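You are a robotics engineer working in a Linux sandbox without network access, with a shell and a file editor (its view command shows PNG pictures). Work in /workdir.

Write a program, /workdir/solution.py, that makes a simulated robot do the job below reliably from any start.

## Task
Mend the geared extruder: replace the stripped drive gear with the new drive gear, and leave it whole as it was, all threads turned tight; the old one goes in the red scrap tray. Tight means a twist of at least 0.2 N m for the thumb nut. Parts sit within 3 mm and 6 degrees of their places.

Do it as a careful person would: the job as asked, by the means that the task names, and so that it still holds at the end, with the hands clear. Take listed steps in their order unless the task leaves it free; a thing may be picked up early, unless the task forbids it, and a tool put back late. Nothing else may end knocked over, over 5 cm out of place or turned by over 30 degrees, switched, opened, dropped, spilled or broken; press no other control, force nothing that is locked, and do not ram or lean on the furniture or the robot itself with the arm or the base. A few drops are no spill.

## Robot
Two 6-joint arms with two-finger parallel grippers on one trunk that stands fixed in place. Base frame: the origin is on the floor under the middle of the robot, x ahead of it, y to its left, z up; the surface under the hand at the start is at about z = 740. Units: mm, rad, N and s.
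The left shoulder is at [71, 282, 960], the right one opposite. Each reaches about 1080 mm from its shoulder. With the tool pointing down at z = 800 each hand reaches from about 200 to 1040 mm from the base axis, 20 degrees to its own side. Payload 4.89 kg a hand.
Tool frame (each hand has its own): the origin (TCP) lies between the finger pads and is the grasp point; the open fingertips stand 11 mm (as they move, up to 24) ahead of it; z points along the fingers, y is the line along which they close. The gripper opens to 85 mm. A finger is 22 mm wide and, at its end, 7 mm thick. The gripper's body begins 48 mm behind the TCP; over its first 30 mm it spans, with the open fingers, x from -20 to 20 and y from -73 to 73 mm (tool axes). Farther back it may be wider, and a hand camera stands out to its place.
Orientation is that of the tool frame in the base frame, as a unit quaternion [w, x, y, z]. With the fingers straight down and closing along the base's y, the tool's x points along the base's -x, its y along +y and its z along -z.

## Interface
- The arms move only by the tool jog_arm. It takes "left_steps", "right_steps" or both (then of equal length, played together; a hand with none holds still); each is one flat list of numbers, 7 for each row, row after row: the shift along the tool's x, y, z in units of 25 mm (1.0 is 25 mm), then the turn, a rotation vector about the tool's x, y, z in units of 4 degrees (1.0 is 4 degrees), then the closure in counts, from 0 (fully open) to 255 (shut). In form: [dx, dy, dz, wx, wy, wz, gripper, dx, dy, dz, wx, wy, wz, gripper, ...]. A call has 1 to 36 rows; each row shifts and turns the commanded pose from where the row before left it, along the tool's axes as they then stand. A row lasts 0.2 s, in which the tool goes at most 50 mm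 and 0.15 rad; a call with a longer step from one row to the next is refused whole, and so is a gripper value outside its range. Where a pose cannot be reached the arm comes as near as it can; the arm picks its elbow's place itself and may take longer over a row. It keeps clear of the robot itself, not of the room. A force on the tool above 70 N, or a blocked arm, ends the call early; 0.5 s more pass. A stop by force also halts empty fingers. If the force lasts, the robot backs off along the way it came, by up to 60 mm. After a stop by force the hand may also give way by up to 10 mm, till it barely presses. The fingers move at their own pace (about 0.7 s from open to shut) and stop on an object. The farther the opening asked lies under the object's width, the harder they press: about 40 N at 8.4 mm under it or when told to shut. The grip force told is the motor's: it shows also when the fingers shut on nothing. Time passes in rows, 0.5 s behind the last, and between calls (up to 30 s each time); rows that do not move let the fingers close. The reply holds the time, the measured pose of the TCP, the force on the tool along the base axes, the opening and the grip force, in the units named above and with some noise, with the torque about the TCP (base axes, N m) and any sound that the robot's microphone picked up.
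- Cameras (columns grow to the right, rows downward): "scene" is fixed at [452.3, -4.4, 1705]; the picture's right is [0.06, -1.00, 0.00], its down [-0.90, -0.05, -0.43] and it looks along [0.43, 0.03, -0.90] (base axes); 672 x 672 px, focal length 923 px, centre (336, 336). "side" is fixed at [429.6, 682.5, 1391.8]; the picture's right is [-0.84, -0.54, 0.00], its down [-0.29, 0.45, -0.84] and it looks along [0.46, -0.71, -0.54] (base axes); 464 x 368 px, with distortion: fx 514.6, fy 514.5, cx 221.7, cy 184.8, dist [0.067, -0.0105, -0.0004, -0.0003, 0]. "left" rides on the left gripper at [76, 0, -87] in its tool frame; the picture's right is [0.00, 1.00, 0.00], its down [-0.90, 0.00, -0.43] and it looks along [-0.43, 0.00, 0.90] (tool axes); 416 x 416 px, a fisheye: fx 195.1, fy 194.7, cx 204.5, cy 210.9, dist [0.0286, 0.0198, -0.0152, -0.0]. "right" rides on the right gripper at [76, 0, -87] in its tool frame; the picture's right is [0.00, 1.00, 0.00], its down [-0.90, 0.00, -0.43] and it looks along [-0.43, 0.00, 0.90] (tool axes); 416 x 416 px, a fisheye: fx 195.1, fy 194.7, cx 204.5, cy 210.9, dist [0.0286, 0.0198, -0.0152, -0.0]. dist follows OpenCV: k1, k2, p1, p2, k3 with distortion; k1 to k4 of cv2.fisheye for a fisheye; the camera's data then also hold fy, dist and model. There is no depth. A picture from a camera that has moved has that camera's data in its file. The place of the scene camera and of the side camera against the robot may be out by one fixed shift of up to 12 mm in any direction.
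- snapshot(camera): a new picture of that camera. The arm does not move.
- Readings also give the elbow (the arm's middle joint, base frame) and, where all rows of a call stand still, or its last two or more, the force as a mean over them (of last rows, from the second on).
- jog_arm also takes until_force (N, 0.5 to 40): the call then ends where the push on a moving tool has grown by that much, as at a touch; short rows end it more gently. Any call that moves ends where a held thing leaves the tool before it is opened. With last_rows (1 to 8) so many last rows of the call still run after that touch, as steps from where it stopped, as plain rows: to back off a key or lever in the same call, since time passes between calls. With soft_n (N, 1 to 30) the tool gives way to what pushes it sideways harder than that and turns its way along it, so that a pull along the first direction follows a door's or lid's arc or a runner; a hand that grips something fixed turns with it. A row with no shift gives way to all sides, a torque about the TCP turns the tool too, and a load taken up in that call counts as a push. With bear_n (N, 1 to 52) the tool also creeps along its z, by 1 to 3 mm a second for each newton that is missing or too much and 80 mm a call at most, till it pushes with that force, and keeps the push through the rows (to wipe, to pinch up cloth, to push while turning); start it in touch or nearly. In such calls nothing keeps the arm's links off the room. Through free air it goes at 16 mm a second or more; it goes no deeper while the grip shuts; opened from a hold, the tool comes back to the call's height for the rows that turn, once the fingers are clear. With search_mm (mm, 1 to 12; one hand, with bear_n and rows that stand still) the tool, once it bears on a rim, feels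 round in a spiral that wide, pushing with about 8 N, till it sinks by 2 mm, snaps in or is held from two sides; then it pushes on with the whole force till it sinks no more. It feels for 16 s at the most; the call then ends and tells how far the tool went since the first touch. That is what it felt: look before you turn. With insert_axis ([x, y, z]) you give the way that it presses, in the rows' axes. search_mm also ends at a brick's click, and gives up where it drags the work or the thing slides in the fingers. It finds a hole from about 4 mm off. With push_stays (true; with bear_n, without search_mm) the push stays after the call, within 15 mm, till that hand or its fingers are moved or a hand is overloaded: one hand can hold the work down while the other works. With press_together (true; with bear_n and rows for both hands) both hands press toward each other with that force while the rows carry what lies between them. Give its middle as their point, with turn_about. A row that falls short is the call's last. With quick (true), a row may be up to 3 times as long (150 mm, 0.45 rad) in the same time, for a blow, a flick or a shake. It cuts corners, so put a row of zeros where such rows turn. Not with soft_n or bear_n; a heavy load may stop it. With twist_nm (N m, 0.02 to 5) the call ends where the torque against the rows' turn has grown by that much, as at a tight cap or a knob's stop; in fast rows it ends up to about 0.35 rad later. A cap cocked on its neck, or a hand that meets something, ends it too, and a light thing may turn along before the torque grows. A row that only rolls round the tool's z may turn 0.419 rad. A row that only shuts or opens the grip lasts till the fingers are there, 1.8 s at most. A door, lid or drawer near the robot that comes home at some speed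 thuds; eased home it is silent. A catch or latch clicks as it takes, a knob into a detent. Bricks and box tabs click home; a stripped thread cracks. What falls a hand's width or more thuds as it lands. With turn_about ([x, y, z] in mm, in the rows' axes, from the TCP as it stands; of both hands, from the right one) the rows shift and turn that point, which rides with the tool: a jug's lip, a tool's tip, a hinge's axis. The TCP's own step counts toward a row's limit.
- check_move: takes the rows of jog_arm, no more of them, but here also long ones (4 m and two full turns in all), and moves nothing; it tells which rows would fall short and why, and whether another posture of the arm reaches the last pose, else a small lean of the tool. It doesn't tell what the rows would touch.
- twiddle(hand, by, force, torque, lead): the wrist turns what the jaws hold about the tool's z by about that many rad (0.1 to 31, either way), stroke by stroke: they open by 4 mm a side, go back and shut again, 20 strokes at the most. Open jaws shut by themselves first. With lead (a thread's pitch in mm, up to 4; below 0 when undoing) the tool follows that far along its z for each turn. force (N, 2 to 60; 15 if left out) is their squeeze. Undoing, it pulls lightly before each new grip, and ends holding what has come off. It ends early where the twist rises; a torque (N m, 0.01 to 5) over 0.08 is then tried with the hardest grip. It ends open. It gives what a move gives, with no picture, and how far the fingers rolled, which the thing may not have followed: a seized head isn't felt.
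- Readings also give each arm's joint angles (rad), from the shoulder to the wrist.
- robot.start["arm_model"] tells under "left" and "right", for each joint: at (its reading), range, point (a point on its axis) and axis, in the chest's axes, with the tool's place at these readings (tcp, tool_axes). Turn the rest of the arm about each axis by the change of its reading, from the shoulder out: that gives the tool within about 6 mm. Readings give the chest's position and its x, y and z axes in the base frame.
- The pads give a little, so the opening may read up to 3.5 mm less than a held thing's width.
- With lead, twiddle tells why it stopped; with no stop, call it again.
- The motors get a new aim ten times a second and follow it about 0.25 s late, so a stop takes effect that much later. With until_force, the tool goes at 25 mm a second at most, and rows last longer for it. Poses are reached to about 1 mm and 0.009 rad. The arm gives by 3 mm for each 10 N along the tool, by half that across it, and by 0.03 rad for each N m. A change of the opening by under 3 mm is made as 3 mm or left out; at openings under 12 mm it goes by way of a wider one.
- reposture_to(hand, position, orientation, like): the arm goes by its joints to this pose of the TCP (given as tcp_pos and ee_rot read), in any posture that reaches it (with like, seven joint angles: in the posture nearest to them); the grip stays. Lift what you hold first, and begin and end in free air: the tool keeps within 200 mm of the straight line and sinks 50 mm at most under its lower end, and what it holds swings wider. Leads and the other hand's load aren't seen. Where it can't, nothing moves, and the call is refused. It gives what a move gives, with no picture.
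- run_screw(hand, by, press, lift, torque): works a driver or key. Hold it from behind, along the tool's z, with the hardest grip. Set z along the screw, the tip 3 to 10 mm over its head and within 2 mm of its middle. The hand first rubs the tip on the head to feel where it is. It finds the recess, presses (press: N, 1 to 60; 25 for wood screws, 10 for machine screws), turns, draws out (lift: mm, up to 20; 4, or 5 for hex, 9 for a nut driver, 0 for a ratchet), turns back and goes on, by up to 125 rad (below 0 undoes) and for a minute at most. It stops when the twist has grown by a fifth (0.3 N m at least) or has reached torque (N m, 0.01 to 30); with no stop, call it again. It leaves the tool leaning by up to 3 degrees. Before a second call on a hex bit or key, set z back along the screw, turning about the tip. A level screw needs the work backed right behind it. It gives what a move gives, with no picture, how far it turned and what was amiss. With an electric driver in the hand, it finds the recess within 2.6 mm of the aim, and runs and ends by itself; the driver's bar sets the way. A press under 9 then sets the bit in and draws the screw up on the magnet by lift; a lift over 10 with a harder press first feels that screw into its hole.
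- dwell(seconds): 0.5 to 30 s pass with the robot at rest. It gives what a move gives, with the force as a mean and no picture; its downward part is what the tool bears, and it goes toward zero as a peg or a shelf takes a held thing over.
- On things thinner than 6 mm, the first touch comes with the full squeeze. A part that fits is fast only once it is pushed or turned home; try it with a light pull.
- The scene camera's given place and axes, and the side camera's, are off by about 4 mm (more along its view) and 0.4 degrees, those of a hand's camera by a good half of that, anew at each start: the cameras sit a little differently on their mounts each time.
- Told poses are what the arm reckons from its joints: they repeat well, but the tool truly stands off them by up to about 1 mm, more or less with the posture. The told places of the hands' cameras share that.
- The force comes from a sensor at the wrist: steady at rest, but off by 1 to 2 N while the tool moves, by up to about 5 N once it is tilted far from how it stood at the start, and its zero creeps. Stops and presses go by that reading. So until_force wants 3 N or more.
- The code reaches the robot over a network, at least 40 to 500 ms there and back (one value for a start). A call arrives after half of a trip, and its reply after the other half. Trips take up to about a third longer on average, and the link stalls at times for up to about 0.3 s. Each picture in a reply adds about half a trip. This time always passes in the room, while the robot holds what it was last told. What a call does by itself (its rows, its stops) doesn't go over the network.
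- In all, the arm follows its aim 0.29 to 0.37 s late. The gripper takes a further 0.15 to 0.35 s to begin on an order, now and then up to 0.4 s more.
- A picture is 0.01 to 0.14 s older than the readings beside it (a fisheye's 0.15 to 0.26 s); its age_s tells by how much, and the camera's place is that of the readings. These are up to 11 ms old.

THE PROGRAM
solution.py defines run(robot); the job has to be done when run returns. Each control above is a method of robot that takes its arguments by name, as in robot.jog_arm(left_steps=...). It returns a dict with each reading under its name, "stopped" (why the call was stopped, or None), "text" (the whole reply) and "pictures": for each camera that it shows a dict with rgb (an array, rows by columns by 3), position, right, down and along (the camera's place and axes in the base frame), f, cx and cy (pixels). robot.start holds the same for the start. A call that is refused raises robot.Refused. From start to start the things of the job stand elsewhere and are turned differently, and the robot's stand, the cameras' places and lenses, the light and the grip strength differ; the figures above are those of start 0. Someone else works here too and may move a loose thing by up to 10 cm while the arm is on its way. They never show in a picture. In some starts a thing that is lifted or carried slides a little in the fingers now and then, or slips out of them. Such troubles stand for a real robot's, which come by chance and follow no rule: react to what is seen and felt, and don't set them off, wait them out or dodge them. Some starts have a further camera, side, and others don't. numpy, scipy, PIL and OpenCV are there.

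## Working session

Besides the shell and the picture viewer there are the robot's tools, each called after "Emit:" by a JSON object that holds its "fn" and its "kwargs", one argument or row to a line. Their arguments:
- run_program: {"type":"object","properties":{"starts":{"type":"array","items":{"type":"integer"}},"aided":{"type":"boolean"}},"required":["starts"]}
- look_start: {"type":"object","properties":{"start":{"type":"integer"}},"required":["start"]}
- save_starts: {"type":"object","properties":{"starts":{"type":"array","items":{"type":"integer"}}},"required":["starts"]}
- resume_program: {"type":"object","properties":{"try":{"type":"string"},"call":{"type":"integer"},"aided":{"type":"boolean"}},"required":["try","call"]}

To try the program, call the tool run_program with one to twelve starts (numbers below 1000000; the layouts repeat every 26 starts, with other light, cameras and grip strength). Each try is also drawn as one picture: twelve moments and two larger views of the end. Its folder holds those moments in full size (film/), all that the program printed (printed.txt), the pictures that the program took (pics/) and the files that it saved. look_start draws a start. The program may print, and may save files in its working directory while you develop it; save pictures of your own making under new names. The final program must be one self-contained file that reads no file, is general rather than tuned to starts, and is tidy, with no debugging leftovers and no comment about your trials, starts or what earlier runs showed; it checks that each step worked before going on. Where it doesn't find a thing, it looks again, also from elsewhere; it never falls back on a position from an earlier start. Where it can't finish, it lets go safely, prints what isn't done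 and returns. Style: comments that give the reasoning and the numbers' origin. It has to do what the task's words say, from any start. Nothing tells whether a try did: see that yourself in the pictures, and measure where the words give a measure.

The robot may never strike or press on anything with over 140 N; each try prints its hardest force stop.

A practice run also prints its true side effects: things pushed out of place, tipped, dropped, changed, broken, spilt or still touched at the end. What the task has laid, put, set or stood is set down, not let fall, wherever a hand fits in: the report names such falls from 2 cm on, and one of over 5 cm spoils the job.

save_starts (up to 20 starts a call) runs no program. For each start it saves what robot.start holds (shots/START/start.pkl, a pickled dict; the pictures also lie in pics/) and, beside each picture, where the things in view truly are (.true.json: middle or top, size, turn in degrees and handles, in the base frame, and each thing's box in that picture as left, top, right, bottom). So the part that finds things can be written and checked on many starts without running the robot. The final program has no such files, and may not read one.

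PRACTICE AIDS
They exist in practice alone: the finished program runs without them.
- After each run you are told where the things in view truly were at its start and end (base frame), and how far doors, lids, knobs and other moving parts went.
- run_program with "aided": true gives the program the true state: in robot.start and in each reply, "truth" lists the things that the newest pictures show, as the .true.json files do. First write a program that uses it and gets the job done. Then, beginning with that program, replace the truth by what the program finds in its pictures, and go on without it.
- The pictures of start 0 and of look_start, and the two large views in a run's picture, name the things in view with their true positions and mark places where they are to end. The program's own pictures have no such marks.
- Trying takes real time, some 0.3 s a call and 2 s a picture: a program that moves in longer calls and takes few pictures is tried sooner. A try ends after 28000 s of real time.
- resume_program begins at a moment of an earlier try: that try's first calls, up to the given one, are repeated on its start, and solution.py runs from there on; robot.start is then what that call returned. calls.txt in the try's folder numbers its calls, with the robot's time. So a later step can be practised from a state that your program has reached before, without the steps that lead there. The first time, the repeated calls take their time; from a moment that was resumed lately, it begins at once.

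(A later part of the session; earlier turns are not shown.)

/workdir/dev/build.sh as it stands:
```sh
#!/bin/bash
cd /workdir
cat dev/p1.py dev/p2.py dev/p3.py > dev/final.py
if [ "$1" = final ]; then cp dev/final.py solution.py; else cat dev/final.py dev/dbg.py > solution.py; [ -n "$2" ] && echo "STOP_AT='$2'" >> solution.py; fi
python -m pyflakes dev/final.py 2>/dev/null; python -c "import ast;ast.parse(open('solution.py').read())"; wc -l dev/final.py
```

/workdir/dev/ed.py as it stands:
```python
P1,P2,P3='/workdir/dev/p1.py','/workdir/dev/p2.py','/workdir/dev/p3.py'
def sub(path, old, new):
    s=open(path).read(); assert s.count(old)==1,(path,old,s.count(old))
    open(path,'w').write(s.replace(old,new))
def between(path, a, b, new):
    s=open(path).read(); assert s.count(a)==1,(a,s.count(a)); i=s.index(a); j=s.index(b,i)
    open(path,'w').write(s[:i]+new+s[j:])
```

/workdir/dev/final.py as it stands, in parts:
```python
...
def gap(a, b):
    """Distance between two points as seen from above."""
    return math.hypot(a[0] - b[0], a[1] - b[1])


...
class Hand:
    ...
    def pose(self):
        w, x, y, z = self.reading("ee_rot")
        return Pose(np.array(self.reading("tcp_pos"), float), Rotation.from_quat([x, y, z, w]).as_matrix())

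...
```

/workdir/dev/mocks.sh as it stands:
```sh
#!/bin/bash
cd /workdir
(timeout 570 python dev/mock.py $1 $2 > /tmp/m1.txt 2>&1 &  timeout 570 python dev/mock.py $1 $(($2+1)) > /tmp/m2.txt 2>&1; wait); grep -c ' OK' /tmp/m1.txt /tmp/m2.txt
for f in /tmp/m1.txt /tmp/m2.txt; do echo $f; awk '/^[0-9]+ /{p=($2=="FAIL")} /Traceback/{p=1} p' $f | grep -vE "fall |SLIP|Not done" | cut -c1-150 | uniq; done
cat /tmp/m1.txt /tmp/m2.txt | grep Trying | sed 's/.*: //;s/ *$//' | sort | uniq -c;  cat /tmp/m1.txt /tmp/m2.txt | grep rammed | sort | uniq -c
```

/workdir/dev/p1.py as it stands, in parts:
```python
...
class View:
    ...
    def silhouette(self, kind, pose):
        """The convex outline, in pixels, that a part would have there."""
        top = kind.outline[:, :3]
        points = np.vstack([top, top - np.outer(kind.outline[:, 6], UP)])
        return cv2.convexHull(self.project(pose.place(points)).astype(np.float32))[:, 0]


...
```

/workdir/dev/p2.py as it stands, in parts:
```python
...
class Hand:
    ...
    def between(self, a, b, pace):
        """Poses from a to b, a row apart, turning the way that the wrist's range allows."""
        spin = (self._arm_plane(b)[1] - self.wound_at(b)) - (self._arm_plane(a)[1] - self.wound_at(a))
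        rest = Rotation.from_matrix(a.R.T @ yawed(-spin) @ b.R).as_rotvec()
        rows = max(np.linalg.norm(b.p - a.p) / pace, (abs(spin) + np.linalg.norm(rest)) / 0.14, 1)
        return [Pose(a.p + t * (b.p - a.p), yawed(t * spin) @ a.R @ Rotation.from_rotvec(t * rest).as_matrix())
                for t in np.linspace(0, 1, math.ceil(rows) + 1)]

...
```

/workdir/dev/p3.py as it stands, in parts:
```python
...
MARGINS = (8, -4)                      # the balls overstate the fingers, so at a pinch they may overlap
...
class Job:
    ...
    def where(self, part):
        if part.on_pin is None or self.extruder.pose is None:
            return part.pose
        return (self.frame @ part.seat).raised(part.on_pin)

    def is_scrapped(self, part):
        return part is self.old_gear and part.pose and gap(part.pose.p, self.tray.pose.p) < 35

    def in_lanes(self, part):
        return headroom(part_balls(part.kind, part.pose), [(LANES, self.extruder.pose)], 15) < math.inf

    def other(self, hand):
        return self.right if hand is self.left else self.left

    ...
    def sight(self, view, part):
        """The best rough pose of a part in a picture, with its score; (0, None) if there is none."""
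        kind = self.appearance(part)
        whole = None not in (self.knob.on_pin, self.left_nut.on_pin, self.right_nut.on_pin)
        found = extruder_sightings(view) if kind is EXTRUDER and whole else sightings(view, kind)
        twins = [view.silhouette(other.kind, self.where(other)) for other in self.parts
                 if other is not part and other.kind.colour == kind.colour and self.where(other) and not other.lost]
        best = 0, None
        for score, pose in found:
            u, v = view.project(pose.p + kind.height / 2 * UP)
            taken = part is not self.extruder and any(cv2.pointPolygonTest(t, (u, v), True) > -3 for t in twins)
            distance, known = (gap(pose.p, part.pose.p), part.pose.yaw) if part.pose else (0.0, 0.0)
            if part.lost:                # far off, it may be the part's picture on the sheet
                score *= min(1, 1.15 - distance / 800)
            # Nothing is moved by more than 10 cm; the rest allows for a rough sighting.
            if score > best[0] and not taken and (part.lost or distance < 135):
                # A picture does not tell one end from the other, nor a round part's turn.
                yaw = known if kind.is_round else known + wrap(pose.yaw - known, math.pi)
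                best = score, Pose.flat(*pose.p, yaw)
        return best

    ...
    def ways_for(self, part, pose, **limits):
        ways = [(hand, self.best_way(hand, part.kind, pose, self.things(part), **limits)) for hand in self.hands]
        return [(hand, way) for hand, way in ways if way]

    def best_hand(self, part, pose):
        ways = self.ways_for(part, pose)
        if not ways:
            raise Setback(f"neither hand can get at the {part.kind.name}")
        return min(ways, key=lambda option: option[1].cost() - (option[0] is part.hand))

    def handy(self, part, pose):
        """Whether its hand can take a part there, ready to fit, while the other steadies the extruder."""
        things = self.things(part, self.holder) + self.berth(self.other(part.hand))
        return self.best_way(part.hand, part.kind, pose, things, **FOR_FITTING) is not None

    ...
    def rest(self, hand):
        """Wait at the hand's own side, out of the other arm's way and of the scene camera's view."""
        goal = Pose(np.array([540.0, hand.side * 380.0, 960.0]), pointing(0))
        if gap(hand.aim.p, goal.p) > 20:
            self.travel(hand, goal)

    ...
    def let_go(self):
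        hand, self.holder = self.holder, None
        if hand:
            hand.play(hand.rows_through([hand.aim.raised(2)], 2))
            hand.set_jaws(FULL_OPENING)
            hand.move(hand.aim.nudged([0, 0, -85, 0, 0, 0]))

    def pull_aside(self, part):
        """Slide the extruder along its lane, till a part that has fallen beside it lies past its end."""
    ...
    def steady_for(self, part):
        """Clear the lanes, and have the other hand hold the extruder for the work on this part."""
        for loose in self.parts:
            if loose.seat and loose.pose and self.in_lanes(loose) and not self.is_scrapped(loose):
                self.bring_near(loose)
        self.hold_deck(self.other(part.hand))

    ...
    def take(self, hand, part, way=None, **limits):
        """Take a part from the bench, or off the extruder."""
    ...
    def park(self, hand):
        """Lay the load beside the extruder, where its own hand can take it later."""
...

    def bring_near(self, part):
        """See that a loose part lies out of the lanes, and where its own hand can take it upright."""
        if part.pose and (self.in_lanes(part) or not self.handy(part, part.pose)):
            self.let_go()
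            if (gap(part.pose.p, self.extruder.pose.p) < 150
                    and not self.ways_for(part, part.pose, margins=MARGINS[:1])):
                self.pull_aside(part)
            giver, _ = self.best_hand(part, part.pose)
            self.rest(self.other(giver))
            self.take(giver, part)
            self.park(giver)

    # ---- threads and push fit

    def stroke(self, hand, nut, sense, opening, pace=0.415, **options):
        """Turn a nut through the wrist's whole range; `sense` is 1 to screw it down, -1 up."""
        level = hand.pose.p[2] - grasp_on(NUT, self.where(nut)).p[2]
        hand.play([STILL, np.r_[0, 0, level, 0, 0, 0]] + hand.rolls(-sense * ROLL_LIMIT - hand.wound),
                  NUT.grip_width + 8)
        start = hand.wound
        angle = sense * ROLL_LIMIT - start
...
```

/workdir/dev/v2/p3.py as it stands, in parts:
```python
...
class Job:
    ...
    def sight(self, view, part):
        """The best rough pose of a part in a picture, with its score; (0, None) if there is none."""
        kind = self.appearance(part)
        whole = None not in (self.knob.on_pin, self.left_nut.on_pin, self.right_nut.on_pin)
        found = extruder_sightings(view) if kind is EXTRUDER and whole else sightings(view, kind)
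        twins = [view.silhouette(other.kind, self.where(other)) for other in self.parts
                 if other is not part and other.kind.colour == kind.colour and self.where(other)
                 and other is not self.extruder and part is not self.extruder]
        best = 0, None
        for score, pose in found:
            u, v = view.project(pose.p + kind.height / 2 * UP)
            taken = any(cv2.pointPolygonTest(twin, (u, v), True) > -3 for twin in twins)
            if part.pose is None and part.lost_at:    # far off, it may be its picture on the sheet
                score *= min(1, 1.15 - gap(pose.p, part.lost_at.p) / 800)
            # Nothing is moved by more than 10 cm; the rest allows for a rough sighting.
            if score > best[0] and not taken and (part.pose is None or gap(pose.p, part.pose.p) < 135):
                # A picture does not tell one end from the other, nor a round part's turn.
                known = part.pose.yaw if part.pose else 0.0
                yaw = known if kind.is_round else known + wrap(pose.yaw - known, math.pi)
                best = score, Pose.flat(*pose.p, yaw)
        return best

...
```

```bash
cd /workdir; cat > /tmp/e.py <<'EOF'
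import sys; sys.path.insert(0,'dev')
from ed import *
between(P3,"        twins = [view","        best = 0, None\n        for score, pose in found",'''        # Patches of its colour that are known to be another part do not count.
        twins = [view.silhouette(other.kind, self.where(other)) for other in self.parts
                 if other is not part and self.extruder not in (part, other)
                 and other.kind.colour == kind.colour and self.where(other) and not other.lost]
''')
sub(P3,"            taken = part is not self.extruder and any(cv2.pointPolygonTest(t, (u, v), True) > -3 for t in twins)\n","            taken = any(cv2.pointPolygonTest(twin, (u, v), True) > -3 for twin in twins)\n")
EOF
python /tmp/e.py && dev/build.sh; python dev/tstart.py; awk 'length>110{print FILENAME": "FNR": "length}' dev/p1.py dev/p2.py dev/p3.py | wc -l;  awk 'length>115{print FILENAME": "FNR": "length}' dev/p1.py dev/p2.py dev/p3.py; dev/mocks.sh 0.006 21
```

```text
1315 dev/final.py
0 ['0.97    8', '0.94   10', '0.89    8'] | 1 ['0.94   14', '0.95   11', '0.87   11']
2 ['0.95    5', '0.97    4', '0.86    3'] | 3 ['0.97    6', '0.95    7', '0.85    5']
4 ['0.93    8', '0.98    7', '0.92    6'] | 5 ['0.99    8', '0.96    9', '0.87    9']
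6 ['0.97    8', '0.97   11', '0.90    9'] | 7 ['0.97   10', '0.97    9', '0.87   10']
8 ['0.97   14', '0.97   16', '0.88   15'] | 9 ['0.97    1', '0.94    4', '0.84    6']
10 ['0.96   14', '0.97   13', '0.71    2'] | 11 ['0.98    3', '0.97   18', '0.86    7']
12 ['0.96    8', '0.97    6', '0.88    6'] | 13 ['0.97    5', '0.96    5', '0.86    3']
14 ['0.95    7', '0.97    4', '0.87    6'] | 15 ['0.99    5', '0.95    4', '0.87    2']
16 ['0.98    5', '0.96    7', '0.87    6'] | 17 ['0.96   14', '0.95   15', '0.89   14']
18 ['0.99   16', '0.95   17', '0.84   12'] | 19 ['0.96   11', '0.97   10', '0.87   10']
20 ['0.99    8', '0.95    9', '0.87    8'] | 21 ['0.97    2', '0.95    6', '0.90    5']
22 ['0.95    9', '0.96    9', '0.93    7'] | 23 ['0.97    6', '0.96    6', '0.92    7']
24 ['0.98    1', '0.95    2', '0.88    3'] | 25 ['0.94    5', '0.97   13', '0.86   14']
10
/tmp/m1.txt:26
/tmp/m2.txt:24
/tmp/m1.txt
/tmp/m2.txt
11 FAIL t459/301 calls157 pics24 cpu2 slack62 
      lands guard [ 688. -138.  740.] 
      Trying to lift off the guard: the gear guard has slipped out of the fingers. 
      Trying to fit the guard: neither hand can get at the gear guard. 
      END exyaw -0.92 tray(950,-107) ex(575,20) old(950,-107) guard(688,-138) nut0(660,-111) nut1(720,151) knob(660,150)
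16 FAIL t539/341 calls183 pics31 cpu2 slack13 
      lands knob [660. 150. 740.] 
      Trying to pull off the knob: the feed knob has slipped out of the fingers. 
      Trying to lay the old gear in the tray: the stripped drive gear has slipped out of the fin 
      lands guard [ 695. -133.  740.] 
      Trying to fit the guard: the gear guard has slipped out of the fingers. 
      Trying to fit the guard: neither hand can get at the gear guard. 
      END exyaw -0.86 tray(947,-78) ex(575,20) old(947,-78) guard(695,-133) nut0(660,-111) nut1(720,151) knob(660,150)
      9 neither hand can get at the gear guard.
     12 the extruder has slipped out of the fingers.
      1 the feed knob has slid in the fingers.
     14 the feed knob has slipped out of the fingers.
     11 the gear guard has slipped out of the fingers.
      1 the left hand cannot get at the extruder.
     17 the new drive gear has slipped out of the fingers.
     15 the stripped drive gear has slipped out of the fin
     21 the thumb nut has slipped out of the fingers.
```

```bash
cd /workdir; cat > /tmp/e.py <<'EOF'
import sys; sys.path.insert(0,'dev')
from ed import *
sub(P3,'''    def in_lanes(self, part):''','''    def loose_parts(self):
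        return [part for part in self.parts if part.seat and part.pose and not self.is_scrapped(part)]

    def in_lanes(self, part):''')
sub(P3,'''        for loose in self.parts:
            if loose.seat and loose.pose and self.in_lanes(loose) and not self.is_scrapped(loose):
''','''        for loose in self.loose_parts():
            if self.in_lanes(loose):
''')
sub(P3,'''    def handy(self, part, pose):''','''    def hemmed_in(self, part):
        return not self.ways_for(part, part.pose, margins=MARGINS[:1])

    def handy(self, part, pose):''')
between(P3,"    def bring_near(self, part):","    # ---- threads and push fit",'''    def lay_elsewhere(self, part):
        hand, _ = self.best_hand(part, part.pose)
        self.rest(self.other(hand))
        self.take(hand, part)
        self.park(hand)

    def bring_near(self, part):
        """See that a loose part lies out of the lanes, and where its own hand can take it upright."""
        if part.pose and (self.in_lanes(part) or not self.handy(part, part.pose)):
            self.let_go()
            # If it has fallen close to something, that has to make way first.
            for other in self.loose_parts():
                if other is not part and gap(other.pose.p, part.pose.p) < 90 and self.hemmed_in(part):
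                    self.lay_elsewhere(other)
            if gap(part.pose.p, self.extruder.pose.p) < 150 and self.hemmed_in(part):
                self.pull_aside(part)
            self.lay_elsewhere(part)

''')
EOF
python /tmp/e.py && dev/build.sh; dev/mocks.sh 0.006 21
```

```text
1327 dev/final.py
/tmp/m1.txt:26
/tmp/m2.txt:26
/tmp/m1.txt
/tmp/m2.txt
     12 the extruder has slipped out of the fingers.
     13 the feed knob has slipped out of the fingers.
     12 the gear guard has slipped out of the fingers.
      1 the left hand cannot get at the extruder.
     17 the new drive gear has slipped out of the fingers.
     15 the stripped drive gear has slipped out of the fin
     22 the thumb nut has slipped out of the fingers.
```

```bash
cd /workdir; dev/mocks.sh 0.008 31; timeout 280 python dev/mock.py 0 0 | cut -d' ' -f1-6 | paste - - - 
```

```text
/tmp/m1.txt:26
/tmp/m2.txt:26
/tmp/m1.txt
/tmp/m2.txt
     17 the extruder has slipped out of the fingers.
      1 the feed knob has slid in the fingers.
     17 the feed knob has slipped out of the fingers.
      9 the gear guard has slipped out of the fingers.
     18 the new drive gear has slipped out of the fingers.
     24 the stripped drive gear has slipped out of the fin
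     34 the thumb nut has slipped out of the fingers.
0 OK t757/595 calls258 pics40 cpu3	1 OK t718/591 calls247 pics40 cpu3	2 OK t739/593 calls255 pics40 cpu3
3 OK t743/594 calls256 pics40 cpu3	4 OK t716/591 calls247 pics39 cpu3	5 OK t719/594 calls247 pics39 cpu3
6 OK t721/596 calls248 pics39 cpu3	7 OK t754/595 calls258 pics40 cpu3	8 OK t744/595 calls255 pics42 cpu3
9 OK t750/592 calls257 pics40 cpu3	10 OK t719/592 calls248 pics40 cpu3	11 OK t719/593 calls247 pics39 cpu3
12 OK t718/592 calls247 pics39 cpu3	13 OK t746/596 calls257 pics40 cpu3	14 OK t721/595 calls247 pics39 cpu3
15 OK t752/594 calls257 pics40 cpu3	16 OK t719/593 calls247 pics39 cpu3	17 OK t723/594 calls248 pics41 cpu3
18 OK t720/595 calls247 pics41 cpu3	19 OK t721/594 calls247 pics39 cpu3	20 OK t718/592 calls247 pics39 cpu3
21 OK t753/594 calls257 pics40 cpu3	22 OK t716/590 calls247 pics39 cpu3	23 OK t721/594 calls248 pics39 cpu3
24 OK t753/594 calls257 pics40 cpu3	25 OK t740/593 calls255 pics41 cpu3	
```

Emit:
{"fn": "run_program", "kwargs": {
  "starts": [41,42,44,45,46,47,48,49,50,51,52,55],
  "aided": false
}}

```text
start 41: the program ran to its end; ended at 767 s after 321 calls; force stops 0; side effects: none; picture: runs/013_start41/film.png
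truly, at the start (base frame, mm): extruder body middle [714.0, 70.0, 791.0], turned -151.0 degrees; motor pinion middle [745.0, 85.0, 800.0], turned -151.0 degrees; new drive gear middle [926.0, 100.0, 753.0], turned 140.0 degrees; gear guard middle [715.0, 68.0, 823.0], turned -151.0 degrees; thumb nut middle [766.0, 96.0, 834.0], turned -151.0 degrees; thumb nut middle [665.0, 40.0, 834.0], turned -151.0 degrees; feed knob middle [715.0, 68.0, 839.0], turned -151.0 degrees; stripped drive gear middle [715.0, 68.0, 803.0], turned -144.0 degrees; red scrap tray top [884.0, -190.0, 744.0], turned -90.0 degrees; scrap tray middle [884.0, -190.0, 754.0], turned -90.0 degrees
truly, at the end (base frame, mm): extruder body middle [713.0, 73.0, 791.0], turned -151.0 degrees; motor pinion middle [744.0, 87.0, 800.0], turned -151.0 degrees; new drive gear middle [714.0, 71.0, 803.0], turned 169.0 degrees; gear guard middle [714.0, 70.0, 823.0], turned -151.0 degrees; thumb nut middle [765.0, 98.0, 834.0], turned -113.0 degrees; thumb nut middle [663.0, 43.0, 834.0], turned -159.0 degrees; feed knob middle [714.0, 70.0, 839.0], turned -152.0 degrees; stripped drive gear middle [885.0, -191.0, 757.0], turned -172.0 degrees; red scrap tray top [884.0, -190.0, 744.0], turned -90.0 degrees; scrap tray middle [884.0, -190.0, 754.0], turned -90.0 degrees
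The new gear is in, the extruder is whole and in its place, and the old gear is in the tray.

start 42: the program ran to its end; ended at 814 s after 326 calls; force stops 0; side effects: none; picture: runs/013_start42/film.png
truly, at the start (base frame, mm): extruder body middle [798.0, 134.0, 791.0], turned -41.0 degrees; motor pinion middle [774.0, 158.0, 800.0], turned -41.0 degrees; new drive gear middle [787.0, -42.0, 753.0], turned 110.0 degrees; gear guard middle [800.0, 136.0, 823.0], turned -41.0 degrees; thumb nut middle [756.0, 174.0, 834.0], turned -41.0 degrees; thumb nut middle [844.0, 98.0, 834.0], turned -41.0 degrees; feed knob middle [800.0, 136.0, 839.0], turned -41.0 degrees; stripped drive gear middle [800.0, 136.0, 803.0], turned -33.0 degrees; red scrap tray top [947.0, -78.0, 744.0], turned 105.0 degrees; scrap tray middle [947.0, -78.0, 754.0], turned 105.0 degrees
truly, at the end (base frame, mm): extruder body middle [797.0, 134.0, 791.0], turned -40.0 degrees; motor pinion middle [773.0, 158.0, 800.0], turned -40.0 degrees; new drive gear middle [799.0, 137.0, 803.0], turned -106.0 degrees; gear guard middle [799.0, 136.0, 823.0], turned -40.0 degrees; thumb nut middle [754.0, 174.0, 834.0], turned 0.0 degrees; thumb nut middle [843.0, 99.0, 834.0], turned -43.0 degrees; feed knob middle [799.0, 136.0, 839.0], turned -39.0 degrees; stripped drive gear middle [950.0, -78.0, 757.0], turned -158.0 degrees; red scrap tray top [947.0, -78.0, 744.0], turned 105.0 degrees
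Trying to fit the new gear: the new drive gear has slid in the fingers.
The new gear is in, the extruder is whole and in its place, and the old gear is in the tray.

start 44: the program ran to its end; ended at 738 s after 312 calls; force stops 0; side effects: none; picture: runs/013_start44/film.png
truly, at the start (base frame, mm): extruder body middle [747.0, 229.0, 791.0], turned -92.0 degrees; motor pinion middle [750.0, 263.0, 800.0], turned -92.0 degrees; new drive gear middle [724.0, -169.0, 753.0], turned 84.0 degrees; gear guard middle [749.0, 229.0, 823.0], turned -92.0 degrees; thumb nut middle [751.0, 287.0, 834.0], turned -92.0 degrees; thumb nut middle [747.0, 171.0, 834.0], turned -92.0 degrees; feed knob middle [749.0, 229.0, 839.0], turned -92.0 degrees; stripped drive gear middle [749.0, 229.0, 803.0], turned -84.0 degrees; red scrap tray top [785.0, -3.0, 744.0], turned -85.0 degrees; scrap tray middle [785.0, -3.0, 754.0], turned -85.0 degrees
truly, at the end (base frame, mm): extruder body middle [746.0, 231.0, 791.0], turned -91.0 degrees; motor pinion middle [749.0, 265.0, 800.0], turned -100.0 degrees; new drive gear middle [748.0, 231.0, 803.0], turned 158.0 degrees; gear guard middle [748.0, 231.0, 823.0], turned -91.0 degrees; thumb nut middle [749.0, 289.0, 834.0], turned -53.0 degrees; thumb nut middle [747.0, 173.0, 834.0], turned -98.0 degrees; feed knob middle [748.0, 231.0, 839.0], turned -91.0 degrees; stripped drive gear middle [788.0, -3.0, 757.0], turned -166.0 degrees; red scrap tray top [785.0, -3.0, 744.0], turned -85.0 degrees
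The new gear is in, the extruder is whole and in its place, and the old gear is in the tray.

start 45: the program ran to its end; ended at 882 s after 349 calls; force stops 0; side effects: none; picture: runs/013_start45/film.png
truly, at the start (base frame, mm): extruder body middle [846.0, 20.0, 791.0], turned -90.0 degrees; motor pinion middle [848.0, 54.0, 800.0], turned -90.0 degrees; new drive gear middle [748.0, 0.0, 753.0], turned 170.0 degrees; gear guard middle [848.0, 20.0, 823.0], turned -90.0 degrees; thumb nut middle [848.0, 78.0, 834.0], turned -90.0 degrees; thumb nut middle [848.0, -38.0, 834.0], turned -90.0 degrees; feed knob middle [848.0, 20.0, 839.0], turned -90.0 degrees; stripped drive gear middle [848.0, 20.0, 803.0], turned -83.0 degrees; red scrap tray top [884.0, -240.0, 744.0], turned -90.0 degrees
truly, at the end (base frame, mm): extruder body middle [851.0, 20.0, 791.0], turned -89.0 degrees; motor pinion middle [853.0, 54.0, 800.0], turned -79.0 degrees; new drive gear middle [853.0, 20.0, 803.0], turned -103.0 degrees; gear guard middle [853.0, 20.0, 823.0], turned -90.0 degrees; thumb nut middle [853.0, 78.0, 834.0], turned -52.0 degrees; thumb nut middle [854.0, -38.0, 834.0], turned -96.0 degrees; feed knob middle [853.0, 20.0, 839.0], turned -90.0 degrees; stripped drive gear middle [888.0, -240.0, 757.0], turned -171.0 degrees; red scrap tray top [884.0, -240.0, 744.0], turned -90.0 degrees; scrap tray middle [884.0, -240.0, 754.0], turned -90.0 degrees
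Trying to fit the new gear: the new drive gear is not where it was.
Trying to fit the new gear: the new drive gear has slid in the fingers.
The new gear is in, the extruder is whole and in its place, and the old gear is in the tray.

start 46: the program ran to its end; ended at 813 s after 305 calls; force stops 0; side effects: none; picture: runs/013_start46/film.png
truly, at the start (base frame, mm): extruder body middle [737.0, 30.0, 791.0], turned -56.0 degrees; motor pinion middle [720.0, 59.0, 800.0], turned -56.0 degrees; new drive gear middle [913.0, -222.0, 753.0], turned 34.0 degrees; gear guard middle [739.0, 31.0, 823.0], turned -56.0 degrees; thumb nut middle [707.0, 79.0, 834.0], turned -56.0 degrees; thumb nut middle [771.0, -17.0, 834.0], turned -56.0 degrees; feed knob middle [739.0, 31.0, 839.0], turned -56.0 degrees; stripped drive gear middle [739.0, 31.0, 803.0], turned -49.0 degrees; red scrap tray top [945.0, 3.0, 744.0], turned -82.0 degrees
truly, at the end (base frame, mm): extruder body middle [738.0, 29.0, 791.0], turned -56.0 degrees; motor pinion middle [721.0, 59.0, 800.0], turned -49.0 degrees; new drive gear middle [740.0, 31.0, 803.0], turned 157.0 degrees; gear guard middle [740.0, 31.0, 823.0], turned -56.0 degrees; thumb nut middle [707.0, 79.0, 834.0], turned -11.0 degrees; thumb nut middle [772.0, -17.0, 834.0], turned -59.0 degrees; feed knob middle [740.0, 31.0, 839.0], turned -57.0 degrees; stripped drive gear middle [946.0, 5.0, 757.0], turned -170.0 degrees; red scrap tray top [945.0, 3.0, 744.0], turned -82.0 degrees
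The new gear is in, the extruder is whole and in its place, and the old gear is in the tray.

start 47: the program ran to its end; ended at 781 s after 319 calls; force stops 0; side effects: none; picture: runs/013_start47/film.png
truly, at the start (base frame, mm): extruder body middle [740.0, -16.0, 791.0], turned -157.0 degrees; motor pinion middle [772.0, -5.0, 800.0], turned -157.0 degrees; new drive gear middle [929.0, 72.0, 753.0], turned -170.0 degrees; gear guard middle [741.0, -18.0, 823.0], turned -157.0 degrees; thumb nut middle [794.0, 4.0, 834.0], turned -157.0 degrees; thumb nut middle [687.0, -41.0, 834.0], turned -157.0 degrees; feed knob middle [741.0, -18.0, 839.0], turned -157.0 degrees; stripped drive gear middle [741.0, -18.0, 803.0], turned -150.0 degrees; red scrap tray top [903.0, -209.0, 744.0], turned -89.0 degrees; scrap tray middle [903.0, -209.0, 754.0], turned -89.0 degrees
truly, at the end (base frame, mm): extruder body middle [739.0, -19.0, 791.0], turned -157.0 degrees; motor pinion middle [771.0, -8.0, 800.0], turned -180.0 degrees; new drive gear middle [740.0, -21.0, 803.0], turned -138.0 degrees; gear guard middle [740.0, -20.0, 823.0], turned -157.0 degrees; thumb nut middle [793.0, 2.0, 834.0], turned -119.0 degrees; thumb nut middle [687.0, -44.0, 834.0], turned -163.0 degrees; feed knob middle [740.0, -21.0, 839.0], turned -157.0 degrees; stripped drive gear middle [905.0, -210.0, 757.0], turned -172.0 degrees; red scrap tray top [903.0, -209.0, 744.0], turned -89.0 degrees
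The new gear is in, the extruder is whole and in its place, and the old gear is in the tray.

start 48: the program ran to its end; ended at 816 s after 331 calls; force stops 0; side effects: none; picture: runs/013_start48/film.png
truly, at the start (base frame, mm): extruder body middle [764.0, 96.0, 791.0], turned -41.0 degrees; motor pinion middle [740.0, 120.0, 800.0], turned -41.0 degrees; new drive gear middle [697.0, -124.0, 753.0], turned -101.0 degrees; gear guard middle [765.0, 98.0, 823.0], turned -41.0 degrees; thumb nut middle [721.0, 135.0, 834.0], turned -41.0 degrees; thumb nut middle [809.0, 60.0, 834.0], turned -41.0 degrees; feed knob middle [765.0, 98.0, 839.0], turned -41.0 degrees; stripped drive gear middle [765.0, 98.0, 803.0], turned -33.0 degrees; red scrap tray top [911.0, -96.0, 744.0], turned 104.0 degrees
truly, at the end (base frame, mm): extruder body middle [769.0, 99.0, 791.0], turned -40.0 degrees; motor pinion middle [744.0, 123.0, 800.0], turned -38.0 degrees; new drive gear middle [770.0, 101.0, 803.0], turned 39.0 degrees; gear guard middle [770.0, 101.0, 823.0], turned -40.0 degrees; thumb nut middle [726.0, 139.0, 834.0], turned 3.0 degrees; thumb nut middle [814.0, 64.0, 834.0], turned -41.0 degrees; feed knob middle [770.0, 101.0, 839.0], turned -40.0 degrees; stripped drive gear middle [913.0, -98.0, 757.0], turned -172.0 degrees; red scrap tray top [911.0, -96.0, 744.0], turned 104.0 degrees
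Trying to lay the old gear in the tray: the scrap tray is out of reach.
The new gear is in, the extruder is whole and in its place, and the old gear is in the tray.

start 49: the program ran to its end; ended at 820 s after 314 calls; force stops 0; side effects: none; picture: runs/013_start49/film.png
truly, at the start (base frame, mm): extruder body middle [859.0, 78.0, 791.0], turned -100.0 degrees; motor pinion middle [868.0, 111.0, 800.0], turned -100.0 degrees; new drive gear middle [880.0, -131.0, 753.0], turned -47.0 degrees; gear guard middle [862.0, 78.0, 823.0], turned -100.0 degrees; thumb nut middle [872.0, 135.0, 834.0], turned -100.0 degrees; thumb nut middle [852.0, 21.0, 834.0], turned -100.0 degrees; feed knob middle [862.0, 78.0, 839.0], turned -100.0 degrees; stripped drive gear middle [862.0, 78.0, 803.0], turned -93.0 degrees; red scrap tray top [738.0, -159.0, 744.0], turned 22.0 degrees; scrap tray middle [738.0, -159.0, 754.0], turned 22.0 degrees
truly, at the end (base frame, mm): extruder body middle [857.0, 79.0, 791.0], turned -100.0 degrees; motor pinion middle [866.0, 112.0, 800.0], turned -110.0 degrees; new drive gear middle [860.0, 78.0, 803.0], turned 33.0 degrees; gear guard middle [860.0, 78.0, 823.0], turned -100.0 degrees; thumb nut middle [870.0, 135.0, 834.0], turned -62.0 degrees; thumb nut middle [850.0, 21.0, 834.0], turned -106.0 degrees; feed knob middle [860.0, 78.0, 839.0], turned -101.0 degrees; stripped drive gear middle [738.0, -159.0, 757.0], turned -170.0 degrees; red scrap tray top [738.0, -159.0, 744.0], turned 22.0 degrees; scrap tray middle [738.0, -159.0, 754.0], turned 22.0 degrees
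The new gear is in, the extruder is whole and in its place, and the old gear is in the tray.

start 50: the program ran to its end; ended at 845 s after 344 calls; force stops 0; side effects: none; picture: runs/013_start50/film.png
truly, at the start (base frame, mm): extruder body middle [806.0, 21.0, 791.0], turned -89.0 degrees; motor pinion middle [808.0, 56.0, 800.0], turned -89.0 degrees; new drive gear middle [884.0, 229.0, 753.0], turned -110.0 degrees; gear guard middle [808.0, 22.0, 823.0], turned -89.0 degrees; thumb nut middle [807.0, 80.0, 834.0], turned -89.0 degrees; thumb nut middle [809.0, -36.0, 834.0], turned -89.0 degrees; feed knob middle [808.0, 22.0, 839.0], turned -89.0 degrees; stripped drive gear middle [808.0, 21.0, 803.0], turned -82.0 degrees; red scrap tray top [884.0, -240.0, 744.0], turned -90.0 degrees
truly, at the end (base frame, mm): extruder body middle [804.0, 22.0, 791.0], turned -89.0 degrees; motor pinion middle [806.0, 56.0, 800.0], turned -89.0 degrees; new drive gear middle [807.0, 23.0, 803.0], turned -20.0 degrees; gear guard middle [808.0, 22.0, 823.0], turned -89.0 degrees; thumb nut middle [806.0, 80.0, 834.0], turned -55.0 degrees; thumb nut middle [808.0, -36.0, 834.0], turned -95.0 degrees; feed knob middle [807.0, 22.0, 839.0], turned -88.0 degrees; stripped drive gear middle [885.0, -240.0, 757.0], turned -172.0 degrees; red scrap tray top [884.0, -240.0, 744.0], turned -90.0 degrees; scrap tray middle [884.0, -240.0, 754.0], turned -90.0 degrees
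Trying to press on the knob: the feed knob has slid in the fingers.
The new gear is in, the extruder is whole and in its place, and the old gear is in the tray.

start 51: the program ran to its end; ended at 864 s after 355 calls; force stops 0; side effects: none; picture: runs/013_start51/film.png
truly, at the start (base frame, mm): extruder body middle [785.0, 18.0, 791.0], turned -121.0 degrees; motor pinion middle [805.0, 46.0, 800.0], turned -121.0 degrees; new drive gear middle [939.0, -107.0, 753.0], turned 66.0 degrees; gear guard middle [787.0, 16.0, 823.0], turned -121.0 degrees; thumb nut middle [817.0, 66.0, 834.0], turned -121.0 degrees; thumb nut middle [758.0, -33.0, 834.0], turned -121.0 degrees; feed knob middle [787.0, 16.0, 839.0], turned -121.0 degrees; stripped drive gear middle [787.0, 16.0, 803.0], turned -113.0 degrees; red scrap tray top [884.0, -240.0, 744.0], turned -90.0 degrees
truly, at the end (base frame, mm): extruder body middle [786.0, 18.0, 791.0], turned -121.0 degrees; motor pinion middle [805.0, 46.0, 800.0], turned -128.0 degrees; new drive gear middle [788.0, 16.0, 803.0], turned 128.0 degrees; gear guard middle [788.0, 16.0, 823.0], turned -121.0 degrees; thumb nut middle [818.0, 66.0, 834.0], turned -93.0 degrees; thumb nut middle [758.0, -33.0, 834.0], turned -123.0 degrees; feed knob middle [788.0, 16.0, 839.0], turned -122.0 degrees; stripped drive gear middle [887.0, -239.0, 757.0], turned -167.0 degrees; red scrap tray top [884.0, -240.0, 744.0], turned -90.0 degrees; scrap tray middle [884.0, -240.0, 754.0], turned -90.0 degrees
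Trying to lay the new gear ready: the new drive gear has slipped out of the fingers.
Trying to tighten the left nut: the thumb nut has slid in the fingers.
The new gear is in, the extruder is whole and in its place, and the old gear is in the tray.

start 52: the program ran to its end; ended at 850 s after 335 calls; force stops 0; side effects: none; picture: runs/013_start52/film.png
truly, at the start (base frame, mm): extruder body middle [929.0, 180.0, 791.0], turned -89.0 degrees; motor pinion middle [931.0, 214.0, 800.0], turned -89.0 degrees; new drive gear middle [836.0, 87.0, 753.0], turned 151.0 degrees; gear guard middle [932.0, 180.0, 823.0], turned -89.0 degrees; thumb nut middle [931.0, 238.0, 834.0], turned -89.0 degrees; thumb nut middle [933.0, 122.0, 834.0], turned -89.0 degrees; feed knob middle [932.0, 180.0, 839.0], turned -89.0 degrees; stripped drive gear middle [932.0, 180.0, 803.0], turned -82.0 degrees; red scrap tray top [742.0, -95.0, 744.0], turned -40.0 degrees; scrap tray middle [742.0, -95.0, 754.0], turned -40.0 degrees
truly, at the end (base frame, mm): extruder body middle [927.0, 181.0, 791.0], turned -89.0 degrees; motor pinion middle [929.0, 215.0, 800.0], turned -89.0 degrees; new drive gear middle [930.0, 181.0, 803.0], turned -112.0 degrees; gear guard middle [930.0, 181.0, 823.0], turned -89.0 degrees; thumb nut middle [929.0, 239.0, 834.0], turned -55.0 degrees; thumb nut middle [930.0, 123.0, 834.0], turned -95.0 degrees; feed knob middle [930.0, 181.0, 839.0], turned -80.0 degrees; stripped drive gear middle [742.0, -94.0, 757.0], turned -173.0 degrees; red scrap tray top [742.0, -95.0, 744.0], turned -40.0 degrees; scrap tray middle [742.0, -95.0, 754.0], turned -40.0 degrees
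The new gear is in, the extruder is whole and in its place, and the old gear is in the tray.

start 55: the program ran to its end; ended at 807 s after 322 calls; force stops 0; side effects: none; picture: runs/013_start55/film.png
truly, at the start (base frame, mm): extruder body middle [763.0, 143.0, 791.0], turned -160.0 degrees; motor pinion middle [796.0, 153.0, 800.0], turned -160.0 degrees; new drive gear middle [953.0, -41.0, 753.0], turned -15.0 degrees; gear guard middle [764.0, 141.0, 823.0], turned -160.0 degrees; thumb nut middle [819.0, 161.0, 834.0], turned -160.0 degrees; thumb nut middle [710.0, 121.0, 834.0], turned -160.0 degrees; feed knob middle [764.0, 141.0, 839.0], turned -160.0 degrees; stripped drive gear middle [764.0, 141.0, 803.0], turned -152.0 degrees; red scrap tray top [884.0, -240.0, 744.0], turned -90.0 degrees
truly, at the end (base frame, mm): extruder body middle [763.0, 141.0, 791.0], turned -159.0 degrees; motor pinion middle [795.0, 151.0, 800.0], turned -161.0 degrees; new drive gear middle [764.0, 138.0, 803.0], turned 1.0 degrees; gear guard middle [764.0, 138.0, 823.0], turned -160.0 degrees; thumb nut middle [818.0, 159.0, 834.0], turned -122.0 degrees; thumb nut middle [710.0, 117.0, 834.0], turned -162.0 degrees; feed knob middle [764.0, 138.0, 839.0], turned -159.0 degrees; stripped drive gear middle [887.0, -240.0, 757.0], turned -172.0 degrees; red scrap tray top [884.0, -240.0, 744.0], turned -90.0 degrees; scrap tray middle [884.0, -240.0, 754.0], turned -90.0 degrees
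The new gear is in, the extruder is whole and in its place, and the old gear is in the tray.
```

```bash
cd /workdir; for s in 42 45 48 50 51; do echo "--- $s"; grep -B7 -A4 '!!!!! Trying' runs/013_start$s/log.txt | cut -c1-200; done
```

```text
--- 42
142 t364 r set_jaws<grip<take r2 787.2,-42.1,779.0 y0 e 0.1,0.9,0.3 -0.0,0.2,0.1 F 1.1,0.3,0.8 Mz0.01 w18.5/46 oF -1.5,-0.6,0.8 
143 t365 r move<travel<take r5 787.6,-41.8,817.2 y0 e 0.5,1.2,0.1 -0.0,0.2,-0.0 F 0.2,-0.2,0.5 Mz-0.02 w18.5/45 oF -1.3,-1.0,0.6 
144 t369 r move<travel<slide_on r16 574.4,18.2,899.9 y91 e 0.6,0.3,0.9 0.1,-0.1,-0.1 F 0.7,-0.1,-0.2 Mz0.00 w18.5/46 oF -0.7,-0.9,0.9 
145 SNAP right look<slide_on<install real1330 
     fit extruder deck [573.1  19.2 740. ] y-89.6 tilt0.0 d [-0.9  1.4  0. ] q0.38 
     fit extruder deck [573.7  19.  740. ] y-89.1 tilt0.0 d [-0.5 24.9  0. ] q0.28 
     fit new drive gear [573.5  16.  860.9] y91.0 tilt0.2 d [-1.2 -2.2 -0. ] q0.30 
!!!!! Trying to fit the new gear: the new drive gear has slid in the fingers.
146 t374 r move<travel<lay_down r17 736.9,-34.5,817.2 y-0 e 0.4,0.8,0.2 0.3,-0.0,-0.2 F -0.5,0.8,0.1 Mz0.00 w18.5/46 oF -0.8,-0.5,0.9 
147 t377 r feel<lay_down<park r12 736.7,-34.1,778.9 y-0 e 0.7,2.0,8.1 0.2,-0.0,-0.2 F 0.9,0.1,1.3 Mz0.02 w18.5/46 oF -0.7,-0.9,1.1 stopped in row 12 (right hand): TOUCH; 
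148 t378 r set_jaws<withdraw<lay_down r2 736.7,-34.1,778.9 y-0 e 0.6,1.9,-0.0 0.3,-0.0,-0.2 F 1.0,0.1,0.5 Mz0.01 w32.5/0 oF -1.4,-0.6,0.9 
149 t380 r move<travel<withdraw r4 736.7,-34.3,802.0 y-0 e 0.6,1.7,-0.5 0.3,-0.0,-0.2 F 0.2,0.2,-0.9 Mz-0.01 w32.5/0 oF -1.6,0.2,0.8 
--- 45
134 t362 r set_jaws<withdraw<lay_down r2 886.8,-239.7,782.8 y0 e -0.2,1.0,-0.0 -0.1,-0.3,0.2 F 0.1,0.5,0.4 Mz-0.02 w33.6/0 oF -1.1,0.9,2.7 
135 t364 r move<travel<withdraw r4 886.0,-239.3,806.1 y0 e -1.0,1.4,-0.3 -0.1,-0.3,0.2 F 0.3,0.2,0.1 Mz-0.01 w33.6/0 oF -0.2,-0.4,2.6 
136 SNAP right look<scrap_old_gear<att2 real1319 
===== fit the new gear
137 t367 r move<travel<reach_for r13 746.1,4.3,818.7 y0 e -0.5,1.1,0.1 0.3,-0.2,0.2 F 0.3,0.0,0.4 Mz-0.01 w39.7/0 oF -0.5,-0.3,3.5 
138 SNAP right look<reach_for<take real1329 
     fit new drive gear [746.6   3.2 740. ] y0.0 tilt0.0 d [0. 0. 0.] q0.00 
!!!!! Trying to fit the new gear: the new drive gear is not where it was.
139 t369 r set_jaws<withdraw<clear_hands r2 746.1,4.5,818.7 y0 e -0.5,1.3,0.1 0.3,-0.2,0.2 F 0.3,0.0,0.5 Mz0.00 w53.8/0 oF -1.6,-0.1,3.4 
140 t371 r move<travel<withdraw r4 746.1,4.5,818.7 y0 e -0.5,1.3,0.1 0.3,-0.2,0.2 F 0.4,0.3,0.4 Mz0.00 w53.8/0 oF -0.9,0.6,2.4 
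141 t372 l let_go<clear_hands<att2 r1 575.9,68.9,785.9 y-90 e -1.2,-2.3,1.2 0.1,0.0,0.2 F -0.7,0.3,-1.9 Mz0.14 w60.2/43 oF 0.2,0.3,0.3 
142 t374 l set_jaws<let_go<clear_hands r2 576.1,68.7,785.9 y-90 e -1.0,-2.5,1.2 0.1,-0.0,0.0 F -1.6,0.3,2.3 Mz0.22 w84.5/0 oF 0.4,0.2,0.3 
--
160 t424 r set_jaws<grip<take r2 809.4,-46.3,778.4 y0 e -0.7,0.2,-0.2 0.3,-0.2,0.2 F 0.8,0.0,0.7 Mz0.00 w19.5/43 oF -0.6,1.0,7.2 
161 t426 r move<travel<take r5 809.6,-46.5,815.9 y0 e -0.5,0.0,-0.8 0.3,-0.2,0.2 F 0.4,0.2,-0.5 Mz-0.02 w19.5/43 oF -0.2,-0.7,8.3 
162 t430 r move<travel<slide_on r16 576.8,18.4,897.8 y90 e -0.5,-0.4,-0.6 0.0,0.1,-0.1 F 0.5,0.4,-0.2 Mz-0.03 w19.5/43 oF 0.6,-0.9,8.7 
163 SNAP right look<slide_on<install real1416 
     fit extruder deck [577.9  19.9 740. ] y90.8 tilt0.0 d [0.7 0.9 0. ] q0.38 
     fit extruder deck [579.1  10.9 740. ] y91.2 tilt0.0 d [-0.3 16.7  0. ] q0.27 
     fit new drive gear [576.4  15.7 859.4] y90.5 tilt0.1 d [-0.4 -2.9 -0. ] q0.33 
!!!!! Trying to fit the new gear: the new drive gear has slid in the fingers.
164 t435 r move<travel<lay_down r17 737.9,-20.6,815.6 y0 e -0.5,-0.5,-0.8 0.3,-0.1,0.3 F 0.2,0.6,-0.2 Mz-0.02 w19.5/43 oF 0.2,0.1,7.2 
165 t438 r feel<lay_down<park r12 738.1,-20.2,778.3 y0 e -0.7,-0.7,7.1 0.2,-0.1,0.3 F 0.4,0.7,1.1 Mz0.01 w19.5/42 oF -0.5,0.5,2.5 stopped in row 12 (right hand): TOUCH; 
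166 t439 r set_jaws<withdraw<lay_down r2 738.1,-20.2,778.2 y-0 e -0.7,-0.6,-0.1 0.2,-0.1,-0.2 F 0.1,0.2,0.4 Mz0.00 w33.3/0 oF -0.5,0.9,2.3 
167 t441 r move<travel<withdraw r4 737.9,-20.4,802.4 y-0 e -0.9,-0.8,0.2 0.2,-0.1,-0.2 F 0.4,0.2,-0.3 Mz-0.03 w33.3/0 oF -1.4,-0.2,3.4 
--- 48
125 t342 r set_jaws<grip<take r2 576.9,20.2,827.8 y89 e 1.6,-0.1,-0.4 -0.2,-0.3,-0.2 F -0.9,-0.4,0.9 Mz0.02 w19.6/38 oF 2.1,-1.1,0.5 
126 t345 r feel<draw_off<take r12 576.6,20.3,884.3 y89 e 1.3,-0.0,-0.9 -0.2,-0.4,-0.2 F -0.7,-0.4,-0.6 Mz0.00 w19.6/38 oF 2.0,-1.6,0.6 
127 t347 r move<travel<take r4 576.7,20.3,897.3 y89 e 1.4,-0.0,-0.7 -0.2,-0.4,-0.2 F -0.2,0.2,-0.1 Mz-0.01 w19.6/38 oF 2.1,-0.5,-0.2 
128 t351 r move<travel<scrap_old_gear r18 906.0,-209.2,822.4 y-0 e 0.5,-1.3,0.6 0.0,-0.0,-0.3 F -1.0,0.6,0.4 Mz0.02 w19.6/38 oF 1.7,-1.5,0.6 
129 SNAP right look<scrap_old_gear<att2 real1261 
     fit scrap tray [913.8 -98.5 740. ] y13.4 tilt0.0 d [ 8.5 -0.5  0. ] q0.45 
     fit scrap tray [913.8 -98.5 740. ] y13.5 tilt0.0 d [ 1.4 -1.7  0. ] q0.45 
!!!!! Trying to lay the old gear in the tray: the scrap tray is out of reach.
130 t355 r move<travel<lay_down r11 677.0,-216.6,815.8 y-0 e 1.2,-0.9,0.0 0.0,-0.0,-0.3 F -0.5,0.3,-0.3 Mz0.01 w19.6/38 oF 2.0,-0.2,-0.2 
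131 t358 r feel<lay_down<park r12 675.8,-216.2,777.8 y-0 e 1.3,-1.3,8.0 0.0,-0.0,-0.3 F -0.2,0.1,1.2 Mz0.02 w19.6/38 oF 1.4,-0.2,-0.3 stopped in row 12 (right hand): TOUCH; 
132 t360 r set_jaws<withdraw<lay_down r2 675.9,-216.3,777.7 y-0 e 1.1,-1.3,-0.2 0.0,-0.0,-0.3 F -0.5,0.0,1.1 Mz0.02 w33.6/0 oF 1.9,-0.3,-0.1 
133 t361 r move<travel<withdraw r4 675.5,-215.3,801.8 y-0 e 0.7,-0.3,-0.5 0.0,-0.0,-0.3 F -1.7,-0.1,0.0 Mz0.00 w33.6/0 oF 2.0,-0.9,0.4 
--- 50
285 t720 l set_jaws<grip<take r2 659.8,145.9,765.8 y0 e -0.8,0.8,-0.5 0.2,-0.2,0.8 F -0.5,-0.6,0.4 Mz-0.01 w30.0/38 oF -0.1,0.9,-0.4 
286 t722 l move<travel<take r5 660.1,145.8,803.4 y0 e -0.5,0.7,-0.5 0.0,0.1,0.8 F -0.2,-0.6,-0.3 Mz-0.07 w30.0/38 oF -0.3,0.8,-0.4 
287 t725 l move<travel<slide_on r11 574.5,16.3,885.3 y1 e 0.7,-0.4,-0.5 -0.1,-0.2,1.0 F -0.1,-0.4,-0.4 Mz-0.04 w30.0/38 oF 0.8,0.7,-0.5 
288 SNAP left look<slide_on<install real2543 
     fit extruder [574.9  15.1 740. ] y-91.1 tilt0.0 d [ 0.9 -1.7  0. ] q0.52 
     fit extruder [574.9  15.1 740. ] y-91.1 tilt0.0 d [-0.9 -0.3  0. ] q0.53 
     fit feed knob [573.6  14.1 859.5] y0.7 tilt0.3 d [-1.2 -2.2 -0. ] q0.62 
!!!!! Trying to press on the knob: the feed knob has slid in the fingers.
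289 t728 l move<travel<lay_down r12 661.1,144.6,803.6 y1 e -1.1,1.2,-0.2 -0.0,-0.3,1.0 F -0.1,-0.5,-0.1 Mz-0.02 w30.0/37 oF -0.7,0.8,-0.4 
290 t731 l feel<lay_down<park r12 662.4,143.4,765.6 y1 e -0.9,1.2,7.6 -0.0,-0.3,1.0 F 0.3,-0.3,1.3 Mz-0.05 w30.0/38 oF 0.4,0.3,-0.1 stopped in row 12 (left hand): TOUCH; 
291 t733 l set_jaws<withdraw<lay_down r2 662.3,143.4,765.6 y1 e -0.8,1.0,-0.0 -0.0,-0.3,1.0 F -0.5,0.2,0.4 Mz-0.04 w43.7/0 oF 0.9,0.3,-0.3 
292 t734 l move<travel<withdraw r4 662.0,143.6,800.6 y1 e -1.1,1.2,0.6 -0.0,-0.3,1.0 F -0.5,-0.5,-0.7 Mz-0.04 w43.7/0 oF 0.2,1.3,-0.4 
--- 51
     fit new drive gear [ 938.9 -107.   740. ] y0.0 tilt0.0 d [ 0.6 -0.3  0. ] q0.66 
     fit new drive gear [ 938.9 -107.   740. ] y0.0 tilt0.0 d [ 1.  -0.3  0. ] q0.66 
32 t62 r move<settle<reach_for r2 934.5,-106.3,820.0 y0 e 0.2,1.0,-0.2 0.1,0.0,0.2 F -1.3,0.5,-0.2 Mz-0.03 w40.3/0 oF 0.1,-0.1,0.0 
33 t64 r feel<reach_for<take r8 934.8,-107.2,780.7 y0 e 0.3,0.7,0.3 0.1,0.0,0.2 F -0.8,0.0,0.0 Mz0.00 w40.3/0 oF 0.0,-0.2,0.2 
34 t66 r set_jaws<grip<take r2 934.8,-107.2,780.6 y0 e 0.3,0.7,0.2 0.1,0.0,0.2 F -0.9,0.4,-0.1 Mz0.00 w18.4/43 oF 0.0,-0.3,0.4 
35 t68 r move<travel<take r5 935.1,-107.3,818.6 y0 e 0.6,0.6,-0.1 0.1,0.0,0.2 F -0.8,0.0,-1.0 Mz-0.01 w18.4/43 oF 0.1,-0.3,0.5 
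36 t70 r move<travel<lay_down r12 736.6,-110.3,817.6 y0 e 65.3,0.5,-1.0 -0.0,-0.1,0.1 F -0.6,-0.1,-0.1 Mz-0.01 w0.0/32 oF 0.3,-0.3,0.0 stopped in row 8 (right hand): the held thing left the tool; 
!!!!! Trying to lay the new gear ready: the new drive gear has slipped out of the fingers.
37 t71 l set_jaws<withdraw<clear_hands r2 540.0,380.5,960.6 y-0 e 0.0,0.5,0.6 0.1,-0.2,-0.2 F 0.1,-0.5,-0.1 Mz0.01 w85.0/0 oF -0.3,-0.2,0.2 
38 t73 l move<travel<withdraw r4 540.0,380.5,960.6 y-0 e 0.0,0.5,0.6 0.1,-0.2,-0.2 F 0.1,-0.2,-0.1 Mz0.01 w85.0/0 oF -0.5,0.0,-0.2 
39 t74 r set_jaws<withdraw<clear_hands r2 736.6,-110.3,817.7 y0 e 0.0,0.0,0.1 -0.0,0.1,0.0 F -0.4,0.0,0.2 Mz-0.01 w14.0/0 oF 0.0,-0.2,0.0 
40 t76 r move<travel<withdraw r4 736.3,-110.3,840.3 y0 e -0.3,0.0,0.2 -0.0,0.1,0.0 F -0.8,0.6,-0.3 Mz-0.02 w14.0/0 oF -0.1,-0.5,-0.1 
--
248 t601 l set_jaws<grip<take r2 716.0,153.1,765.8 y0 e -1.4,0.7,0.7 -0.1,-0.0,0.1 F 0.5,0.1,0.7 Mz0.01 w26.3/43 oF -0.6,1.1,4.0 
249 t603 l move<travel<take r5 715.6,153.3,804.8 y0 e -1.8,0.9,1.0 -0.1,-0.0,0.1 F 0.6,-0.4,0.3 Mz-0.01 w26.3/43 oF -1.5,1.4,5.1 
250 t606 l move<travel<slide_on r11 574.3,77.5,886.8 y1 e -1.1,0.9,1.0 -0.3,-0.0,0.1 F 0.5,0.2,0.3 Mz0.00 w26.3/42 oF -2.8,1.1,4.0 
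251 SNAP left look<slide_on<install real2056 
     fit extruder [574.   19.9 740. ] y91.0 tilt0.0 d [-2.4  1.4  0. ] q0.64 
     fit extruder [574.   19.9 740. ] y91.0 tilt0.0 d [-1.6  2.   0. ] q0.64 
     fit thumb nut [572.7  78.9 861. ] y0.6 tilt0.3 d [-2.1  1.7 -0. ] q0.69 
!!!!! Trying to tighten the left nut: the thumb nut has slid in the fingers.
252 t609 l move<travel<lay_down r12 714.4,153.3,804.2 y0 e -1.9,1.9,0.4 -0.2,-0.3,0.1 F 0.1,-0.5,0.1 Mz0.00 w26.3/43 oF -2.2,1.5,4.3 
253 t612 l feel<lay_down<park r12 716.4,151.2,765.8 y0 e -1.8,1.7,8.4 -0.2,-0.3,0.1 F 0.3,-0.6,1.4 Mz0.03 w26.3/43 oF -2.0,2.1,0.4 stopped in row 12 (left hand): TOUCH; 
254 t614 l set_jaws<withdraw<lay_down r2 716.3,151.3,765.8 y0 e -1.5,1.5,-0.1 -0.2,-0.3,0.1 F -0.1,-0.3,0.1 Mz0.02 w40.3/0 oF -1.3,0.2,-1.6 
255 t616 l move<travel<withdraw r4 716.6,151.1,799.9 y0 e -1.2,1.3,-0.7 -0.1,-0.1,0.1 F 0.4,-0.3,0.4 Mz-0.02 w40.3/0 oF -2.3,0.8,-0.9 
```

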